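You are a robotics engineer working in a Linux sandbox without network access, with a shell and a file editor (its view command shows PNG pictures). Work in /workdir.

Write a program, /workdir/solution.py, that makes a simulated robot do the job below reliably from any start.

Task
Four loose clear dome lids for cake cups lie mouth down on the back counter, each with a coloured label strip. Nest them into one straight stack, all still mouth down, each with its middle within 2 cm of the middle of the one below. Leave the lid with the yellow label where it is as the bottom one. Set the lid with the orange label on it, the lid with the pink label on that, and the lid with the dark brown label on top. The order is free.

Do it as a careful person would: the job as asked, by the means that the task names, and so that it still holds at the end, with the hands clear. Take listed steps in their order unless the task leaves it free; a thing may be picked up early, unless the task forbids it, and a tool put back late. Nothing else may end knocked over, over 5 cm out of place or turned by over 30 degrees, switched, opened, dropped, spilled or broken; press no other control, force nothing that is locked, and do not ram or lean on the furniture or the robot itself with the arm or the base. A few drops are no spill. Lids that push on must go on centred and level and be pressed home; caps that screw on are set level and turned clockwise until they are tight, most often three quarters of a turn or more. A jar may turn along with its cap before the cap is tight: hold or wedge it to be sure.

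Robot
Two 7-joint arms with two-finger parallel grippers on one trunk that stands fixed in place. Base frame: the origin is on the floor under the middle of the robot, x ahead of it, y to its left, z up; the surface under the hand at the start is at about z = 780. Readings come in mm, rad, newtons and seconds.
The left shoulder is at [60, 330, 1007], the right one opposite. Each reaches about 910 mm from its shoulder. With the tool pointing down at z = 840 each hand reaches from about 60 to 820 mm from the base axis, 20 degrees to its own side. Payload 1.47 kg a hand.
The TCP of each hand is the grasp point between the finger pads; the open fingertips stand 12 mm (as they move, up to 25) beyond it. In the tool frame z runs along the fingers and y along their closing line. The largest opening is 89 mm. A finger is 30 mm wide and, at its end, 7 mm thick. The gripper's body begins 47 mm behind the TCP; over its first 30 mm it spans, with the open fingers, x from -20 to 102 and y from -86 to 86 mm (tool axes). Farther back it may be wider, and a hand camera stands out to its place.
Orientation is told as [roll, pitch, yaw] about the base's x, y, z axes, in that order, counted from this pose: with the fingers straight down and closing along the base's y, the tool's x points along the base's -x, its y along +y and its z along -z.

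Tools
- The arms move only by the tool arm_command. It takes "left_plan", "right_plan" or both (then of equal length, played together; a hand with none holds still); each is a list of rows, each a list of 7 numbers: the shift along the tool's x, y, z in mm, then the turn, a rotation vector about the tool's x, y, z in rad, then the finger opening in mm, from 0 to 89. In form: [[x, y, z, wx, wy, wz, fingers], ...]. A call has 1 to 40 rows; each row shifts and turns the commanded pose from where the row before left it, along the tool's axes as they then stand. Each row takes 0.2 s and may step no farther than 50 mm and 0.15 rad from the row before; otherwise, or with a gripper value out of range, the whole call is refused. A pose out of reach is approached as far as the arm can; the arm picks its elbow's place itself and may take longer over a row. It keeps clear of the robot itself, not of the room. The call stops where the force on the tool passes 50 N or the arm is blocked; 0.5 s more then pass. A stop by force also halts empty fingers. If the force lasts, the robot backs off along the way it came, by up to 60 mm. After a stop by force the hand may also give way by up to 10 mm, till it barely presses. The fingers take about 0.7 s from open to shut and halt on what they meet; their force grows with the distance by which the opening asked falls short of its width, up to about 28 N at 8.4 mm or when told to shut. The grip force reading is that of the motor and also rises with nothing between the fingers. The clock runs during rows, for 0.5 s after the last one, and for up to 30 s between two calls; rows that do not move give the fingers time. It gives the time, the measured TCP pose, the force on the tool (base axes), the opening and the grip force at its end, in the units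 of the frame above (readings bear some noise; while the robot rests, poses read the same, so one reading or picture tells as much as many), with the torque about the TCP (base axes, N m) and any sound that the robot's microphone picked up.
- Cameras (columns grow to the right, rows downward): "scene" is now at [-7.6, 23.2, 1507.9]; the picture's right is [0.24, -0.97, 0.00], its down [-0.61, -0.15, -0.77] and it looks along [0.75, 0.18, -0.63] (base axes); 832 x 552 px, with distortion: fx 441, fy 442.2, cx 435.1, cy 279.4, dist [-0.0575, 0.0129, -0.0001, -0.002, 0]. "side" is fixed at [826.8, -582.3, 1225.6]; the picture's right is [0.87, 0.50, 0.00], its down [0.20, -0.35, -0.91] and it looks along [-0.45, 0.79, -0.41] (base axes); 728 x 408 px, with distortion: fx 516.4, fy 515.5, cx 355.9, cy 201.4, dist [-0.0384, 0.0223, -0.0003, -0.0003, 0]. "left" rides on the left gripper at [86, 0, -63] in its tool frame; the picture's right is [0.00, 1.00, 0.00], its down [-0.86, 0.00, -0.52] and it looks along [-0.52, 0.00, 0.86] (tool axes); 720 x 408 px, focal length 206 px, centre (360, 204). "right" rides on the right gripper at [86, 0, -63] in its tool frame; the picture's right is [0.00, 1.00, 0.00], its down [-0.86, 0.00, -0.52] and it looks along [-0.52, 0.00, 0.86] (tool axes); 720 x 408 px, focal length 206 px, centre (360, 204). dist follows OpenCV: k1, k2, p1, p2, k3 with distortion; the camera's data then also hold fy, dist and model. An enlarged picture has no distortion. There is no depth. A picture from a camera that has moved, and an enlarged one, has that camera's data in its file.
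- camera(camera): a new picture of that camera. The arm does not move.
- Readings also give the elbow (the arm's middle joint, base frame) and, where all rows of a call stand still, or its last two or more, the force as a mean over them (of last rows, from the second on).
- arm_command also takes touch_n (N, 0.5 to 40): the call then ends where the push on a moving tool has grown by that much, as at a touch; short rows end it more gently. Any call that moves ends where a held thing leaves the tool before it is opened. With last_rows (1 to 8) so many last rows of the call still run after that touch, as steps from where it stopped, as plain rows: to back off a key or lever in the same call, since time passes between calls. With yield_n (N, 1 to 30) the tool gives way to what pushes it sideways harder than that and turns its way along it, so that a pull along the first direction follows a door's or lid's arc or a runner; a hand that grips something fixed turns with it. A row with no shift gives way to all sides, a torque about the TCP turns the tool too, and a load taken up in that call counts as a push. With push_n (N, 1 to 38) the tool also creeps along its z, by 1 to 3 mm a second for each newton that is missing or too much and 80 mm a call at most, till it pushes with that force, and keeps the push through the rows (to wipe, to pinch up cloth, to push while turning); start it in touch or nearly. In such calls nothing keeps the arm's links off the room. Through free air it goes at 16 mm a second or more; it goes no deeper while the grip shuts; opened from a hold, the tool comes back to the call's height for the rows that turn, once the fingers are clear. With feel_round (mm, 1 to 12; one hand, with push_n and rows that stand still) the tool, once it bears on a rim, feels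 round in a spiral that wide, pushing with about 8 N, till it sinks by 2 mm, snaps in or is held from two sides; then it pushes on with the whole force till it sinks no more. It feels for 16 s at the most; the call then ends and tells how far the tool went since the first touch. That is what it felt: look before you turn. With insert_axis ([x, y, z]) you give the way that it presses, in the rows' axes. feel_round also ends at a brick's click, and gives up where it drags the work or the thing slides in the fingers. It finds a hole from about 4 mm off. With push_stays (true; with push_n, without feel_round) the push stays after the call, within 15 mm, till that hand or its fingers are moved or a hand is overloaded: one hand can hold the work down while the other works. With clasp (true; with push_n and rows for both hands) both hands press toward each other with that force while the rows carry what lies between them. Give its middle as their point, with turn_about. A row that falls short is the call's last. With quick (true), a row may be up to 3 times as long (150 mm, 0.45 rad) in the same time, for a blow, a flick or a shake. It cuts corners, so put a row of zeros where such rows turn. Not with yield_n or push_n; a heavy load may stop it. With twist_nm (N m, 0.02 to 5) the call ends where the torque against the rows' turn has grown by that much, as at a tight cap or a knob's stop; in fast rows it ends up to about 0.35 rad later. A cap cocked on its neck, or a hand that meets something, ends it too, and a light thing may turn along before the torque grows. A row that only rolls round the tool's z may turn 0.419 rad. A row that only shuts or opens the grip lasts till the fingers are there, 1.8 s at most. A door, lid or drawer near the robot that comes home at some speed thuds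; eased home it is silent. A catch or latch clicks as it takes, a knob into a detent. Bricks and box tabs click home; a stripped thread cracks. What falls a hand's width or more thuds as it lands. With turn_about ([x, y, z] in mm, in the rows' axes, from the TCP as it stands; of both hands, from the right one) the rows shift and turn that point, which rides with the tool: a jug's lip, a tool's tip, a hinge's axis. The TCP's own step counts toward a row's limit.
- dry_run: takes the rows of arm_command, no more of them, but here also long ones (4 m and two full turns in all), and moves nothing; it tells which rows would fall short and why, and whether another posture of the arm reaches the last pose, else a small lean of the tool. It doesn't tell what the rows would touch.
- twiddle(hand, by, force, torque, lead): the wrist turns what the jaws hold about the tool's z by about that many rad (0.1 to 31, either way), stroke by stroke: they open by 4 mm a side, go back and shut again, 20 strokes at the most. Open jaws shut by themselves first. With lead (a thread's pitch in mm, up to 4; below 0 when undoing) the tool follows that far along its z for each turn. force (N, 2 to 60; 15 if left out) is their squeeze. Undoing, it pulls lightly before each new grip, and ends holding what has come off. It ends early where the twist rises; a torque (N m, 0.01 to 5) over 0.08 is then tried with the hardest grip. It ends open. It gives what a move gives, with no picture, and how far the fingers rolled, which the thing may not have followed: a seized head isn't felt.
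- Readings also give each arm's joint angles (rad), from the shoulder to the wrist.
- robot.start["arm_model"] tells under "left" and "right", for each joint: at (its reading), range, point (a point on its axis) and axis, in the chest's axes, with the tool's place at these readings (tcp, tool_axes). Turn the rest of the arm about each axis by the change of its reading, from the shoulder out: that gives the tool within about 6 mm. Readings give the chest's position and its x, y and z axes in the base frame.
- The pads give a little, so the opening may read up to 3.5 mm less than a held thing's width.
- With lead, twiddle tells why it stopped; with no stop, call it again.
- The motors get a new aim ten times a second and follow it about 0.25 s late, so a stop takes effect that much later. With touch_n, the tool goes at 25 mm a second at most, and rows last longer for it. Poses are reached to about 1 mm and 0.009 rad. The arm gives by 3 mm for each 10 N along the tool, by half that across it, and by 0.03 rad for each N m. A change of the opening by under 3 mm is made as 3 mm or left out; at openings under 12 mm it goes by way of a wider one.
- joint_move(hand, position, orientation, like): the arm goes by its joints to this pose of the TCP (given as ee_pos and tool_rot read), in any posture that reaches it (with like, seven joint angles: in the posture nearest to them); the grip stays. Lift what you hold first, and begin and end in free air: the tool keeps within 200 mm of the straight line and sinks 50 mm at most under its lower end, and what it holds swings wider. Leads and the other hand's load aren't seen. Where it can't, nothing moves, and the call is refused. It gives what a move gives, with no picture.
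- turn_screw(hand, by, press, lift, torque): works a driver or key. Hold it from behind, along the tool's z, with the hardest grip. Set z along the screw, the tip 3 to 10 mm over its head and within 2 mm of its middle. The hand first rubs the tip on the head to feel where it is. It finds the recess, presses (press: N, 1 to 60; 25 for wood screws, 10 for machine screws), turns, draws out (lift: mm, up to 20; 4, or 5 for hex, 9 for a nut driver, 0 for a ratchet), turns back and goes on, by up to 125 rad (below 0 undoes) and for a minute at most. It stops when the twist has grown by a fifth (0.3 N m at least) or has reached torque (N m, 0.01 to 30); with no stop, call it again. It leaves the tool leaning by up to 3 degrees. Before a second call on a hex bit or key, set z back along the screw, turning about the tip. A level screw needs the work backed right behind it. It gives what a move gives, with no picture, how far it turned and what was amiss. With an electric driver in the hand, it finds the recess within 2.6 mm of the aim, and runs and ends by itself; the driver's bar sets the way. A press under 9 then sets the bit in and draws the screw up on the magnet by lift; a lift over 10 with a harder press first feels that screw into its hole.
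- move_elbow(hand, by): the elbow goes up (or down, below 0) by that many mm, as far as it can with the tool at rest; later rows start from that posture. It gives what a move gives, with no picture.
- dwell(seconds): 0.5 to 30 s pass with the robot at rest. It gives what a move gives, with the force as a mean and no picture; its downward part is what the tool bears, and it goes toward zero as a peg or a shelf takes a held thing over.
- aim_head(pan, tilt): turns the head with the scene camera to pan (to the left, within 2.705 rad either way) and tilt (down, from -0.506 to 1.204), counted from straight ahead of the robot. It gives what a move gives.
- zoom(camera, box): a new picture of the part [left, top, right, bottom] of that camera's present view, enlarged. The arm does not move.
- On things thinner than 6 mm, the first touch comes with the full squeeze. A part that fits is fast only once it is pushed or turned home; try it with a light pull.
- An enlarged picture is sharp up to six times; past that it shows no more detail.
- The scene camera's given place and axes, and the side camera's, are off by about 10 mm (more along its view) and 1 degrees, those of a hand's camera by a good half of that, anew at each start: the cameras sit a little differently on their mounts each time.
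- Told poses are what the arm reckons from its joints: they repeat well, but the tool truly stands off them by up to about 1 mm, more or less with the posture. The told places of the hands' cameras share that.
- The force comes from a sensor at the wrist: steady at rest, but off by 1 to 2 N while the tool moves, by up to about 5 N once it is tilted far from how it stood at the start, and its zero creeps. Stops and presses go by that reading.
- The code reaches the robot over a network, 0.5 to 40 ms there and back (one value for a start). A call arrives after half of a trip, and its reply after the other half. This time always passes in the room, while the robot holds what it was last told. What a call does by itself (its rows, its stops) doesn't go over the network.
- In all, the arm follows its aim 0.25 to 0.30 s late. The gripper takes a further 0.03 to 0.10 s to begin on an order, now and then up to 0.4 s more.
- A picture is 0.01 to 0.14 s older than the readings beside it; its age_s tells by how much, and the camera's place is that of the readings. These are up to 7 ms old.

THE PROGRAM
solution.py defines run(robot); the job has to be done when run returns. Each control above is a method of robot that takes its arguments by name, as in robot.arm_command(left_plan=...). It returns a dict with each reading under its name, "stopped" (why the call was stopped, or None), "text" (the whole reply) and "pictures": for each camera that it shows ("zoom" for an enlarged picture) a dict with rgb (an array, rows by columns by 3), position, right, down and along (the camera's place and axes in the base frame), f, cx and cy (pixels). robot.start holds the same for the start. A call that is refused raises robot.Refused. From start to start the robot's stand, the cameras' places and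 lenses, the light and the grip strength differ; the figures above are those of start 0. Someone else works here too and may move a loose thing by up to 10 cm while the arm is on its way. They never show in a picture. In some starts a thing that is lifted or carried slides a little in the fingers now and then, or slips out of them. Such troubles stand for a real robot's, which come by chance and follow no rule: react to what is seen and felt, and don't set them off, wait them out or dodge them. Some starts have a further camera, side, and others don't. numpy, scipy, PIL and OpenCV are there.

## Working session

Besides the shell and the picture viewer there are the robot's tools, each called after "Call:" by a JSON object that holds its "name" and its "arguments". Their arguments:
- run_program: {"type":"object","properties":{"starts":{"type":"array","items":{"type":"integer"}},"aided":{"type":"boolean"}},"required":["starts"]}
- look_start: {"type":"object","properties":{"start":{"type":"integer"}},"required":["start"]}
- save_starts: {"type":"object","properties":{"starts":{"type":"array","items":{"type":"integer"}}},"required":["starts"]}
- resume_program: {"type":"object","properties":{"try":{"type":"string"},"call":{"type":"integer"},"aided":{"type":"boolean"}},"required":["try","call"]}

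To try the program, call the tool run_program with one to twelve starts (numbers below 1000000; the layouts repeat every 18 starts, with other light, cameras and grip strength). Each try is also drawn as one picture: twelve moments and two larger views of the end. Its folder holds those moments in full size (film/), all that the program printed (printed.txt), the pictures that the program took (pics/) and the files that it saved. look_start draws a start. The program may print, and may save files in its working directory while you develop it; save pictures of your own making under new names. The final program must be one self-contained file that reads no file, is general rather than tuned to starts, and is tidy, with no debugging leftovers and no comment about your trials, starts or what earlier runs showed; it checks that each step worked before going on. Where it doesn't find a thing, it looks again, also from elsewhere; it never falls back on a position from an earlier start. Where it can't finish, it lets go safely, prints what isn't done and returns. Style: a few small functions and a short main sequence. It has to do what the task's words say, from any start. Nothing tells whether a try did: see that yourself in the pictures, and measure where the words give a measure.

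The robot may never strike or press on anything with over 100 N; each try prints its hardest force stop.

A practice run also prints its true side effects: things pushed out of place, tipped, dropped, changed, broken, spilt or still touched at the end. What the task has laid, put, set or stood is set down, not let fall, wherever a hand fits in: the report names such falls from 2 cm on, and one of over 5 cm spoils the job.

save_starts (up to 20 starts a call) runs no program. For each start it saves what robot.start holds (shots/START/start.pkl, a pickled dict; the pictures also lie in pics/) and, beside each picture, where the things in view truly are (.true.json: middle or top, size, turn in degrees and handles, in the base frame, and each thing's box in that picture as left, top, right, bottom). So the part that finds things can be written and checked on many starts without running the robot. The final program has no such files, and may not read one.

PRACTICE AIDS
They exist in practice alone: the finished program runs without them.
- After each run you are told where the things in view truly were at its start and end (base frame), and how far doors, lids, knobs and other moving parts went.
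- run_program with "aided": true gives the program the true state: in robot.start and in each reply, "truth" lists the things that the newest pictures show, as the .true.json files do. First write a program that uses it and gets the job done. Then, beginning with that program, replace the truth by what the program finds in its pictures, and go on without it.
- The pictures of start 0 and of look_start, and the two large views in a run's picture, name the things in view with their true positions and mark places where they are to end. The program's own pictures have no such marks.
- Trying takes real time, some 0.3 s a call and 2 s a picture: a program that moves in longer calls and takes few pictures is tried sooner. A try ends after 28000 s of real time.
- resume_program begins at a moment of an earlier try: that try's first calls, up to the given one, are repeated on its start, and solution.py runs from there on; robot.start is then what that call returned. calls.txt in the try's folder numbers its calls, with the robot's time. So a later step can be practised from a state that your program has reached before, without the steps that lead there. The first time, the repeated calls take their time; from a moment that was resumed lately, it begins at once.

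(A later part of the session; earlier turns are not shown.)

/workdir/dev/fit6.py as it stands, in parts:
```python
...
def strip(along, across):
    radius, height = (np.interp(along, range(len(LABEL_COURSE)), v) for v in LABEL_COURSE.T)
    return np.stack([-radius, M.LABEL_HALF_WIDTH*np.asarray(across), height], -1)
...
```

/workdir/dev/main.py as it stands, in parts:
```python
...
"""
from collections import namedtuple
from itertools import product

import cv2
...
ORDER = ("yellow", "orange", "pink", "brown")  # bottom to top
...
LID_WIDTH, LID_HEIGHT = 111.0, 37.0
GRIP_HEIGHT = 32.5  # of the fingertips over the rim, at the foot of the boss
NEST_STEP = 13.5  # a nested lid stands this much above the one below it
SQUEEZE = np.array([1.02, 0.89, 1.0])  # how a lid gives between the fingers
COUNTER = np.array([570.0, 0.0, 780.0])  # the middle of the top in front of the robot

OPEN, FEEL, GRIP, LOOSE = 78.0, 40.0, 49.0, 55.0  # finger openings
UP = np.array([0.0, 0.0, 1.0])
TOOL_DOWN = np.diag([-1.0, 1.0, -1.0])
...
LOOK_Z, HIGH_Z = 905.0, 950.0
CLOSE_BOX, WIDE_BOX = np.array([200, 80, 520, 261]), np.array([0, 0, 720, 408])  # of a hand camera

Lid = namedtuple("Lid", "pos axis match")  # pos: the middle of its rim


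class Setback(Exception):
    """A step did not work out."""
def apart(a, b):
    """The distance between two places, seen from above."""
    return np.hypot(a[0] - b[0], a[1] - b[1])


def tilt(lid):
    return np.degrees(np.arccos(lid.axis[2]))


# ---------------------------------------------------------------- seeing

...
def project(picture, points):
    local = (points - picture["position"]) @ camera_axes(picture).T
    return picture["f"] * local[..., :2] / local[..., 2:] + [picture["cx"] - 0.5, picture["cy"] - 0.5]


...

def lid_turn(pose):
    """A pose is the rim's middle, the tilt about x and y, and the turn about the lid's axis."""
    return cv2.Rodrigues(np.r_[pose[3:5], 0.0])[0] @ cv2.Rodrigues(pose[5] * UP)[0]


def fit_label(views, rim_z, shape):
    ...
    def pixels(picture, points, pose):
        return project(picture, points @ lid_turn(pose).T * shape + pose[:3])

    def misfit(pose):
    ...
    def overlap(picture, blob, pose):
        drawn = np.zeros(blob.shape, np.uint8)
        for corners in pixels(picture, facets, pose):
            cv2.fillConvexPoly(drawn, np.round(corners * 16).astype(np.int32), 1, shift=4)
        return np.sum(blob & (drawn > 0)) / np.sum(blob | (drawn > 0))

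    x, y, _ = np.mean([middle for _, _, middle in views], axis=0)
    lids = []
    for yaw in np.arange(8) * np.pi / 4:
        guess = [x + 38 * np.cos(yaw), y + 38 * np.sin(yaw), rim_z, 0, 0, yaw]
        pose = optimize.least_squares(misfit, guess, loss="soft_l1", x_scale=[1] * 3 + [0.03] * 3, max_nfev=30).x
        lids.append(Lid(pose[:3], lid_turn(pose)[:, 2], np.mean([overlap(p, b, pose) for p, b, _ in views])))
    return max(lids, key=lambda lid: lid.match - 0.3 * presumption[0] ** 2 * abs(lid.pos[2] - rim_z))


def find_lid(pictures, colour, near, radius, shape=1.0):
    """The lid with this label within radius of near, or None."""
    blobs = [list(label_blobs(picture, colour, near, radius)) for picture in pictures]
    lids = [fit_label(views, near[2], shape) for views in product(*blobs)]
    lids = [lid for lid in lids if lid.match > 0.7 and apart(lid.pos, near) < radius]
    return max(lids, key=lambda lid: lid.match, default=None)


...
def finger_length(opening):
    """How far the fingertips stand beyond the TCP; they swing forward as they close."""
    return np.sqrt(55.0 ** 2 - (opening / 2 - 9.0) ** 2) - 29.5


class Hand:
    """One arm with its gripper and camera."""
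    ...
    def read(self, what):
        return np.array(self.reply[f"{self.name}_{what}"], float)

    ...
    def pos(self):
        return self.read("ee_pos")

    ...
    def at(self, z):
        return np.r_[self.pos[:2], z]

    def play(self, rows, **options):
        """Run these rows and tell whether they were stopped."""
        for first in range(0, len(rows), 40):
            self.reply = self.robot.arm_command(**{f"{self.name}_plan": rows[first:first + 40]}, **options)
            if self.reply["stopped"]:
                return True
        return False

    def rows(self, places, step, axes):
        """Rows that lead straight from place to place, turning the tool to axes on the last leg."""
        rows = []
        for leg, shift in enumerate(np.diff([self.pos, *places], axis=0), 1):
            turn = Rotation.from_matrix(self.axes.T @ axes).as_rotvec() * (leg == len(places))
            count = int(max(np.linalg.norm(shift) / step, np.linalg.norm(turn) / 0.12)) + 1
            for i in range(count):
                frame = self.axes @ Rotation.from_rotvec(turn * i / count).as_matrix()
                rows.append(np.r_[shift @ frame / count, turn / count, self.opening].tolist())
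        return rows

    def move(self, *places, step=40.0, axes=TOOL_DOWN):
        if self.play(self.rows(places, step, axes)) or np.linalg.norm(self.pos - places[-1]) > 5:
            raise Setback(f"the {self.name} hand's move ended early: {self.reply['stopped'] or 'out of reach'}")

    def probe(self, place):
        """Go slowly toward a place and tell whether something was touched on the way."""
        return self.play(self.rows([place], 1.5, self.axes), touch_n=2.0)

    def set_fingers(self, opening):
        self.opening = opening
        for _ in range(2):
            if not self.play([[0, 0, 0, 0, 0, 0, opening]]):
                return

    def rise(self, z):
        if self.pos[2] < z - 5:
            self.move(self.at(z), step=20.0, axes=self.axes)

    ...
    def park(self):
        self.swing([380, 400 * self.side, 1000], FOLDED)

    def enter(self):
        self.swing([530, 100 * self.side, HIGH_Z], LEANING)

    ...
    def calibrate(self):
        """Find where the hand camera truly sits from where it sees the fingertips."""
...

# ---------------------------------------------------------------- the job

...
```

```bash
cd /workdir && python3 - <<'E'
s=open('dev/main.py').read()
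s=s[:s.index('# ---------------------------------------------------------------- the job')]
s=s.replace('''from collections import namedtuple
from itertools import product
''','''from contextlib import suppress
from itertools import product
from typing import NamedTuple
''')
s=s.replace('''GRIP_HEIGHT = 32.5  # of the fingertips over the rim, at the foot of the boss
''','''BOSS_RADIUS = 29.0
HOLD = 55.0  # from a lid's rim up to the TCP when the fingertips are at the foot of the boss
''')
s=s.replace('SQUEEZE = np.array([1.02, 0.89, 1.0])','SQUEEZE = np.array([1.02, 0.88, 1.0])')
s=s.replace('OPEN, FEEL, GRIP, LOOSE = 78.0, 40.0, 49.0, 55.0','OPEN, LOOSE, GRIP, FEEL, SHUT = 78.0, 54.0, 47.0, 40.0, 0.0')
s=s.replace('''Lid = namedtuple("Lid", "pos axis match")  # pos: the middle of its rim

''','''
class Lid(NamedTuple):
    pos: np.ndarray  # the middle of its rim
    lean: np.ndarray  # the rotation from upright to its axis
    match: float  # how well its label fits the pictures, from 0 to 1

    @property
    def axis(self):
        return self.lean[:, 2]

    @property
    def tilt(self):
        return np.degrees(np.arccos(self.axis[2]))

    def lies_level_at(self, rim_z):
        return self.tilt < 5.5 and abs(self.pos[2] - rim_z) < NEST_STEP / 2

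''')
s=s.replace('''def tilt(lid):
    return np.degrees(np.arccos(lid.axis[2]))


''','')
s=s.replace('''def lid_turn(pose):
    """A pose is the rim's middle, the tilt about x and y, and the turn about the lid's axis."""
    return cv2.Rodrigues(np.r_[pose[3:5], 0.0])[0] @ cv2.Rodrigues(pose[5] * UP)[0]
''','''def rotation(x, y, z):
    return cv2.Rodrigues(np.array([x, y, z], float))[0]
''')
s=s.replace('''        return project(picture, points @ lid_turn(pose).T * shape + pose[:3])
''','''        turn = rotation(pose[3], pose[4], 0) @ rotation(0, 0, pose[5])
        return project(picture, points @ turn.T * shape + pose[:3])
''')
s=s.replace("lids.append(Lid(pose[:3], lid_turn(pose)[:, 2], np.mean([overlap(p, b, pose) for p, b, _ in views])))",
"match = np.mean([overlap(picture, blob, pose) for picture, blob, _ in views])\n        lids.append(Lid(pose[:3], rotation(pose[3], pose[4], 0), match))")
s=s.replace("def find_lid(pictures, colour, near, radius, shape=1.0):","def find_lid(pictures, colour, near, radius, least_match=0.6, shape=1.0):").replace("lid.match > 0.7 and","lid.match > least_match and")
a=s.index('    def rows(self'); b=s.index('    def set_fingers')
s=s[:a]+'''    def rows(self, places, step, axes):
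        """Rows that lead straight from place to place and turn the tool to axes on the first leg."""
        rows, frame = [], self.axes
        for shift in np.diff([self.pos, *places], axis=0):
            turn = Rotation.from_matrix(frame.T @ axes).as_rotvec()
            count = int(max(np.linalg.norm(shift) / step, np.linalg.norm(turn) / 0.12)) + 1
            for _ in range(count):
                rows.append(np.r_[shift @ frame / count, turn / count, self.opening].tolist())
                frame = frame @ rotation(*turn / count)
        return rows

    def move(self, *places, step=40.0, axes=TOOL_DOWN, slack=5.0):
        if self.play(self.rows(places, step, axes)) or np.linalg.norm(self.pos - places[-1]) > slack:
            raise Setback(f"the {self.name} hand's move ended early: {self.reply['stopped'] or 'out of reach'}")

    def probe(self, place):
        """Go slowly toward a place and tell whether something was touched on the way."""
        return self.play(self.rows([place], 1.5, TOOL_DOWN), touch_n=2.0)

    def holds(self):
        return self.opening == GRIP and self.read("opening") > GRIP + 1

'''+s[b:]
s=s.replace("self.move(self.at(z), step=20.0, axes=self.axes)","self.move(self.at(z), step=20.0, axes=self.axes, slack=20.0)")
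s+='''# ---------------------------------------------------------------- finding lids

def overviews(robot, hands):
    """Pictures of the counter: from the head, then from each hand in several places."""
    for hand in hands:
        hand.park()
    robot.aim_head(pan=0.0, tilt=0.88)
    head = robot.start["pictures"]["scene"]
    size = np.array(head["rgb"].shape[1::-1])
    half = size * min(0.58 * head["f"] / size[0], 0.5)
    box = np.r_[size / 2 - half, size / 2 + half].astype(int).tolist()
    yield robot.zoom(camera="scene", box=box)["pictures"]["zoom"]
    for hand in hands:
        hand.enter()
        for x, y in ((480, 100), (640, 100), (520, 300)):
            hand.move([x, y * hand.side, HIGH_Z], slack=60.0)
            yield hand.picture(WIDE_BOX)
        hand.park()


def search(robot, hands, colour, rim_z):
    """Roughly where a lid is."""
    for picture in overviews(robot, hands):
        lid = find_lid([picture], colour, np.r_[COUNTER[:2], rim_z], 450)
        if lid:
            return np.r_[lid.pos[:2], rim_z]
    raise Setback(f"the {colour} lid is nowhere to be seen")


def bring_in(hands, *places):
    """Bring the hand that best reaches these places over the counter, and park the other."""
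    hand, other = sorted(hands, key=lambda h: max(apart(h.shoulder, place) for place in places))
    other.park()
    hand.enter()
    if not hand.camera_error.any():
        hand.calibrate()
    return hand


def examine(hand, colour, place):
    """Measure a lid from two sides, following it if it is not quite at this place."""
    hand.rise(LOOK_Z)
    box = CLOSE_BOX
    for _ in range(5):
        pictures = []
        for side in (-35, 35):
            hand.move([place[0], place[1] + side * hand.side, LOOK_Z], slack=60.0)
            pictures.append(hand.picture(box))
        lid = find_lid(pictures, colour, place, 200, least_match=0.75)
        if lid and box is CLOSE_BOX and apart(lid.pos, place) < 30:
            return lid
        if not lid and box is WIDE_BOX:
            break
        place, box = (lid.pos, CLOSE_BOX) if lid else (place, WIDE_BOX)
    raise Setback(f"the {colour} lid is not where it was")


def feel_counter(hand, lid):
    """Touch the top of a lone lid to learn the counter's height, and correct the camera's by it."""
    touch = lid.pos + (LID_HEIGHT + finger_length(FEEL)) * UP
    hand.move(touch + 25 * UP)
    hand.opening = FEEL
    hand.move(touch + 8 * UP, step=5.0)
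    touched = hand.probe(touch - 8 * UP)
    error = hand.pos[2] - touch[2]
    hand.move(hand.pos + 5 * UP)
    hand.set_fingers(OPEN)
    if not touched:
        raise Setback("no lid is felt under the fingers")
    hand.camera_error += error * UP @ hand.axes
    return lid.pos[2] + error


# ---------------------------------------------------------------- handling lids

def grip(hand, lid, opening):
    """Come down a lid's axis and close the fingers on its boss."""
    axes, place = lid.lean @ TOOL_DOWN, lid.pos + HOLD * lid.axis
    hand.move(place + 70 * lid.axis, place + 15 * lid.axis, axes=axes)
    hand.move(place, step=5.0, axes=axes)
    hand.set_fingers(opening)


def set_down(hand, spot, top):
    """Carry what the hand still holds over the stack's top lid to a free spot, and open the hand."""
    high = max(hand.pos[2], top[2] + LID_HEIGHT + HOLD + 10)
    for _ in range(3):
        with suppress(Setback):
            if hand.holds():
                hand.move(hand.at(high), np.r_[spot[:2], high], step=30.0)
                hand.move(spot + (HOLD + 10) * UP, step=15.0)
                hand.probe(spot + (HOLD - 3) * UP)
            break
    hand.set_fingers(OPEN)


def set_on(hand, level, top):
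    """Carry the held lid to the stack, check both from beside it, and lower the lid onto its seat."""
    clear = (LID_HEIGHT + 8) * UP
    side = np.sign(hand.pos[1] - top[1])
    beside = top + [0, side * (LID_WIDTH + 10), HOLD] + clear
    hand.move(hand.at(beside[2]), beside, step=30.0)
    picture = hand.picture(CLOSE_BOX - side * np.array([100, 0, 100, 0]))
    held = find_lid([picture], ORDER[level], hand.pos - HOLD * UP, 12, shape=SQUEEZE)
    if not held or abs(hand.pos[2] - held.pos[2] - HOLD) > 8:
        raise Setback(f"the {ORDER[level]} lid is not firmly in the fingers")
    if not find_lid([picture], ORDER[level - 1], top, 18):
        raise Setback("the stack is not where it was")
    over = top + np.r_[(hand.pos - held.pos)[:2], HOLD]
    seat = over + NEST_STEP * UP
    hand.move(over + clear, over + clear, seat + 22 * UP, step=35.0)
    if hand.probe(seat + 15 * UP):
        raise Setback(f"the {ORDER[level]} lid does not go down freely")
    hand.set_fingers(LOOSE)  # squeezed hard, a lid is too narrow to go over the one below
    hand.probe(seat + 8 * UP)
    hand.set_fingers(OPEN)


def lift_off(hand, lid):
    """Take a leaning lid, lightly until it is clear of what it leans on."""
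    grip(hand, lid, LOOSE)
    hand.move(hand.pos + 18 * lid.axis, step=6.0, axes=hand.axes)
    hand.set_fingers(GRIP)


def straighten(hand, lid, seat_z):
    """Stroke down the raised edge of a slightly cocked lid's boss, without pressing on the stack."""
    sin = np.hypot(*lid.axis[:2])
    uphill = np.r_[-lid.axis[:2] / sin, 0]
    raised = 2.3 + BOSS_RADIUS * sin
    edge = lid.pos + LID_HEIGHT * lid.axis + (BOSS_RADIUS - 7) * uphill
    edge[2] = seat_z + LID_HEIGHT + raised + finger_length(SHUT)
    down = 3 * uphill - UP
    hand.set_fingers(SHUT)
    hand.move(edge - 2.5 * down + 10 * UP, step=20.0)
    hand.probe(edge - 2.5 * down)
    hand.probe(edge + (raised - 0.5) * down)
    hand.rise(LOOK_Z)
    hand.set_fingers(OPEN)


# ---------------------------------------------------------------- the job

def find_top(robot, hands, hand, level, top):
    """The stack's top lid; if it is not about its last place, it is searched for."""
    with suppress(Setback):
        return examine(hand, ORDER[level - 1], top)
    top = search(robot, hands, ORDER[level - 1], top[2])
    hand.enter()
    return examine(hand, ORDER[level - 1], top)


def nest(robot, hands, level, base, spots):
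    """Work on a lid until it is seen nested, and tell which level is next.

    base, the middle of the bottom lid's rim, and spots, where each lid lay, are kept up to date.
    """
    colour, below = ORDER[level], (level - 1) * NEST_STEP * UP
    place = search(robot, hands, colour, base[2])
    hand = bring_in(hands, place, base)
    for _ in range(6):
        lid = examine(hand, colour, place)
        spot = spots.setdefault(colour, lid.pos)
        if lid.lies_level_at(base[2] + level * NEST_STEP):
            base[:2] = lid.pos[:2]
            return level + 1
        try:
            if lid.lies_level_at(base[2]):
                spot[2] = base[2] = feel_counter(hand, lid)
                top = find_top(robot, hands, hand, level, base + below)
                if level > 1 and not top.lies_level_at((base + below)[2]):
                    return level - 1
                base[:2] = top.pos[:2]
                lid = examine(hand, colour, lid.pos)
                grip(hand, Lid(np.r_[lid.pos[:2], base[2]], np.eye(3), lid.match), GRIP)
                set_on(hand, level, base + below)
                place = base + below + NEST_STEP * UP
            elif lid.tilt < 15 and apart(lid.pos, base) < 20:
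                straighten(hand, lid, base[2] + level * NEST_STEP)
                place = lid.pos
            else:
                lift_off(hand, lid)
                place = spot if hand.holds() else lid.pos
        finally:
            set_down(hand, spot, base + below)
    raise Setback(f"the {colour} lid does not settle on the stack")


def run(robot):
    hands = [Hand(robot, "left"), Hand(robot, "right")]
    level, base, spots = 1, None, {}
    for _ in range(15):
        try:
            if base is None:
                base = search(robot, hands, ORDER[0], COUNTER[2])
            level = nest(robot, hands, level, base, spots)
        except Setback as setback:
            print(f"Setback: {setback}")
        if level == len(ORDER):
            break
    for hand in hands:
        with suppress(Setback):
            hand.park()
    print("Done: the lids are nested." if level == len(ORDER) else f"Not nested: {', '.join(ORDER[level:])}.")
'''
open('dev/main.py','w').write(s)
E
cat > dev/log.py <<'E'


# ---- development logging
_run, _find = run, find_lid
_NAMES = dict(yellow='confetti', orange='carrot', pink='straw', brown='smores')
_T = {}
_FAULTS = 0
class _Proxy:
    def __init__(s, robot): s._r = robot; s.start = robot.start; s.Refused = robot.Refused; s.n = 0; s.note(robot.start)
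    def note(s, r):
        ch = []
        for o in r.get('truth', []):
            for c, n in _NAMES.items():
                if n in o['name']:
                    v = (o['centre'][0], o['centre'][1], o['centre'][2] - 18, o['yaw'] + 90, o['tilt'])
                    if c not in _T or max(abs(np.array(v) - _T[c])) > 1.5: ch.append(f'{c}:{tuple(int(k) for k in v)}'); _T[c] = v
                    _T[c + '_now'] = v
        return ' '.join(ch)
    def __getattr__(s, name):
        f = getattr(s._r, name)
        def call(**kw):
            r = f(**kw); s.n += 1
            ch = s.note(r)
            h = 'left' if 'left_plan' in kw else 'right' if 'right_plan' in kw else kw.get('hand')
            if h and name != 'dry_run':
                st = (r['stopped'] or '').replace('the force on the tool changed by as much as was asked', 'TOUCH').replace("; the commanded pose now lies on the row's line, as far along as the tool got", '')
                print(f"{s.n} t{r['time']} {name[:5]} {h[0]} {r[h+'_ee_pos']} op{r[h+'_opening']} gf{r[h+'_grip_force']} Fz{r[h+'_ft_force'][2]} {st[:90]} {ch}")
            else: print(s.n, name, kw.get('camera', ''), ch)
            return r
        return call
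def find_lid(pictures, colour, near, radius, **k):
    lid = _find(pictures, colour, near, radius, **k)
    t = _T.get(colour + '_now')
    kind = 'two' if len(pictures) == 2 else 'search' if radius > 400 else 'held' if 'shape' in k else 'side'
    if lid is None: print('   FIND', kind, colour, None, t)
    else: print('   FIND', kind, colour, lid.pos.round(1), 'tilt', round(lid.tilt, 1), 'm', round(lid.match, 2), '' if t is None else f'ERR {(lid.pos + 18.5 * (lid.axis - UP) - t[:3]).round(1)} true tilt {t[4]}')
    _SAVE.append(dict(pics=[dict(p) for p in pictures], colour=colour, args=[np.array(near), radius], kw=k, kind=kind, truth=t, got=None if lid is None else tuple(lid)))
    return lid
_SAVE = []
def _announce(name):
    f = globals()[name]
    def g(*a, **k):
        print('>', name); return f(*a, **k)
    globals()[name] = g
_set_on, _done = set_on, {}
def set_on(hand, level, top):
    if _done.get(level, 0) >= _FAULTS: return _set_on(hand, level, top)
    _done[level] = _done.get(level, 0) + 1
    z = top[2] + LID_HEIGHT + 8 + HOLD; side = np.sign(hand.pos[1] - top[1])
    d = _RNG[0].choice([6, 10, 16, 25, 40, 60, 80, 100]); a = side * np.pi / 2 + _RNG[0].uniform(-1, 1) * (np.pi if d < 20 else 0.4)
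    hand.move(hand.at(z), top + [d * np.cos(a), d * np.sin(a), z - top[2]], step=30); hand.set_fingers(OPEN)
    raise Setback(f'FAULT d{d} dir{np.degrees(a):.0f} -> rel{(np.array(_T[ORDER[level] + "_now"][:3]) - _T["yellow_now"][:3]).astype(int)} tilt{_T[ORDER[level] + "_now"][4]}')
_RNG = []
for _n in ('straighten', 'lift_off', 'set_on'): _announce(_n)
_cal = Hand.calibrate
def _calibrate(self):
    _cal(self); print('   CAL', self.name, self.camera_error.round(1))
Hand.calibrate = _calibrate
def run(robot):
    import pickle
    import contextlib
    _RNG.append(np.random.default_rng(int(abs(robot.start['pictures']['scene']['position'][0]) * 1000)))
    try:
        with open('log.txt', 'w') as f, contextlib.redirect_stdout(f):
            try: _run(_Proxy(robot))
            except Exception:
                import traceback; traceback.print_exc(file=f); raise
    finally: pickle.dump(_SAVE, open('finds.pkl', 'wb'))
    print(' / '.join(l.strip().replace("hand's move ended early: stopped in", '')[:90] for l in open('log.txt') if not l[0].isdigit() and not l.startswith('   ')))
E
cat dev/main.py dev/log.py > solution.py; python3 -c "import solution; print(solution.finger_length(54)+32.5)"; df -h /workdir | tail -1
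```

```text
54.97114584074513
/dev/vda        252G  2.5G   79G   4% /
```

Call:
{"name": "run_program", "arguments": {"starts": [0,3,5,11], "aided": true}}

```text
start 0: the program ran to its end; ended at 137 s after 125 calls; force stops 0; side effects: none; picture: runs/023_start0/film.png
truly, at the start (base frame, mm): carrot dome lid middle [538.0, 284.0, 798.0], turned -88.0 degrees; confetti dome lid middle [546.0, 84.0, 798.0], turned -88.0 degrees; strawberries and cream dome lid middle [553.0, -116.0, 798.0], turned -88.0 degrees; smores dome lid middle [692.0, 190.0, 798.0], turned -88.0 degrees; top back counter drawer middle [624.0, 418.0, 674.0], slid to 0.0 (shut 0.0, open 475.0)
truly, at the end (base frame, mm): carrot dome lid middle [546.0, 84.0, 812.0], turned -88.0 degrees; confetti dome lid middle [546.0, 84.0, 798.0], turned -88.0 degrees; strawberries and cream dome lid middle [546.0, 84.0, 825.0], turned -88.0 degrees; smores dome lid middle [546.0, 84.0, 839.0], turned -88.0 degrees; top back counter drawer middle [624.0, 418.0, 674.0], slid to 0.0 (shut 0.0, open 475.0); teacher gift box middle [766.0, -489.0, 842.0], turned -88.0 degrees
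truly, parts that move: top back counter drawer slides from 0 (shut) to 475 (open) mm: 0 at the start, 0 to 0 on the way, 0 at the end; upper middle back counter drawer slides from 0 (shut) to 475 (open) mm: 0 at the start, 0 to 0 on the way, 0 at the end; lower middle back counter drawer slides from 0 (shut) to 475 (open) mm: 0 at the start, 0 to 0 on the way, 0 at the end; left gift cupboard door turns from 0 (shut) to 94 (open) degrees: 0 at the start, 0 to 0 on the way, 0 at the end
> set_on / > set_on / > set_on / Done: the lids are nested.

start 3: the program ran to its end; ended at 146 s after 129 calls; force stops 0; side effects: none; picture: runs/023_start3/film.png
truly, at the start (base frame, mm): carrot dome lid middle [565.0, 259.0, 798.0], turned -91.0 degrees; confetti dome lid middle [563.0, 59.0, 798.0], turned -91.0 degrees; strawberries and cream dome lid middle [561.0, -141.0, 798.0], turned -91.0 degrees; smores dome lid middle [714.0, 157.0, 798.0], turned -91.0 degrees
truly, at the end (base frame, mm): carrot dome lid middle [563.0, 59.0, 812.0], turned -91.0 degrees; confetti dome lid middle [563.0, 59.0, 798.0], turned -91.0 degrees; strawberries and cream dome lid middle [563.0, 59.0, 825.0], turned -91.0 degrees; smores dome lid middle [563.0, 59.0, 839.0], turned -91.0 degrees; top back counter drawer middle [656.0, 389.0, 674.0], slid to 0.0 (shut 0.0, open 475.0); teacher gift box middle [757.0, -524.0, 842.0], turned -91.0 degrees
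truly, parts that move: top back counter drawer slides from 0 (shut) to 475 (open) mm: 0 at the start, 0 to 0 on the way, 0 at the end; upper middle back counter drawer slides from 0 (shut) to 475 (open) mm: 0 at the start, 0 to 0 on the way, 0 at the end; lower middle back counter drawer slides from 0 (shut) to 475 (open) mm: 0 at the start, 0 to 0 on the way, 0 at the end; left gift cupboard door turns from 0 (shut) to 94 (open) degrees: 0 at the start, 0 to 0 on the way, 0 at the end
> set_on / > set_on / > set_on / Done: the lids are nested.

start 5: the program ran to its end; ended at 188 s after 157 calls; force stops 0; side effects: none; picture: runs/023_start5/film.png
truly, at the start (base frame, mm): carrot dome lid middle [545.0, 216.0, 798.0], turned -90.0 degrees; confetti dome lid middle [544.0, 16.0, 798.0], turned -90.0 degrees; strawberries and cream dome lid middle [543.0, -184.0, 798.0], turned -90.0 degrees; smores dome lid middle [695.0, 116.0, 798.0], turned -90.0 degrees; top back counter drawer middle [636.0, 347.0, 674.0], slid to 0.0 (shut 0.0, open 475.0)
truly, at the end (base frame, mm): carrot dome lid middle [544.0, 16.0, 812.0], turned -90.0 degrees; confetti dome lid middle [544.0, 16.0, 798.0], turned -90.0 degrees; strawberries and cream dome lid middle [544.0, 16.0, 825.0], turned -90.0 degrees; smores dome lid middle [544.0, 16.0, 839.0], turned -90.0 degrees; top back counter drawer middle [636.0, 347.0, 674.0], slid to 0.0 (shut 0.0, open 475.0); teacher gift box middle [742.0, -566.0, 842.0], turned -90.0 degrees
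truly, parts that move: top back counter drawer slides from 0 (shut) to 475 (open) mm: 0 at the start, 0 to 0 on the way, 0 at the end; upper middle back counter drawer slides from 0 (shut) to 475 (open) mm: 0 at the start, 0 to 0 on the way, 0 at the end; lower middle back counter drawer slides from 0 (shut) to 475 (open) mm: 0 at the start, 0 to 0 on the way, 0 at the end; left gift cupboard door turns from 0 (shut) to 94 (open) degrees: 0 at the start, 0 to 0 on the way, 0 at the end
> set_on / > set_on / Setback: the pink lid is not firmly in the fingers / > set_on / > set_on / Done: the lids are nested.

start 11: the program ran to its end; ended at 292 s after 257 calls; force stops 0; side effects: none; picture: runs/023_start11/film.png
truly, at the start (base frame, mm): carrot dome lid middle [509.0, 238.0, 798.0], turned -87.0 degrees; confetti dome lid middle [519.0, 38.0, 798.0], turned -87.0 degrees; strawberries and cream dome lid middle [530.0, -161.0, 798.0], turned -87.0 degrees; smores dome lid middle [664.0, 146.0, 798.0], turned -87.0 degrees; dotted jumbo gift mug middle [878.0, 6.0, 948.0], turned -97.0 degrees
truly, at the end (base frame, mm): carrot dome lid middle [519.0, 37.0, 812.0], turned -86.0 degrees; confetti dome lid middle [520.0, 38.0, 798.0], turned -87.0 degrees; strawberries and cream dome lid middle [530.0, -161.0, 798.0], turned -87.0 degrees; smores dome lid middle [664.0, 146.0, 798.0], turned -87.0 degrees; top back counter drawer middle [593.0, 373.0, 674.0], slid to 0.0 (shut 0.0, open 475.0); teacher gift box middle [749.0, -532.0, 842.0], turned -87.0 degrees
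truly, parts that move: top back counter drawer slides from 0 (shut) to 475 (open) mm: 0 at the start, 0 to 0 on the way, 0 at the end; upper middle back counter drawer slides from 0 (shut) to 475 (open) mm: 0 at the start, 0 to 0 on the way, 0 at the end; lower middle back counter drawer slides from 0 (shut) to 475 (open) mm: 0 at the start, 0 to 0 on the way, 0 at the end
> set_on / Setback: the orange lid does not go down freely / > set_on / > straighten / Setback: the right camera does not show the fingertips clearly / Setback: the right camera does not show the fingertips clearly / Setback: the right camera does not show the fingertips clearly / Setback: the right camera does not show the fingertips clearly / Setback: the right camera does not show the fingertips clearly / Setback: the right camera does not show the fingertips clearly / Setback: the right camera does not show the fingertips clearly / Setback: the right camera does not show the fingertips clearly / Setback: the right camera does not show the fingertips clearly / Setback: the right camera does not show the fingertips clearly / Setback: the right camera does not show the fingertips clearly / Setback: the right camera does not show the fingertips clearly / Setback: the right camera does not show the fingertips clearly / Not nested: pink, brown.
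```

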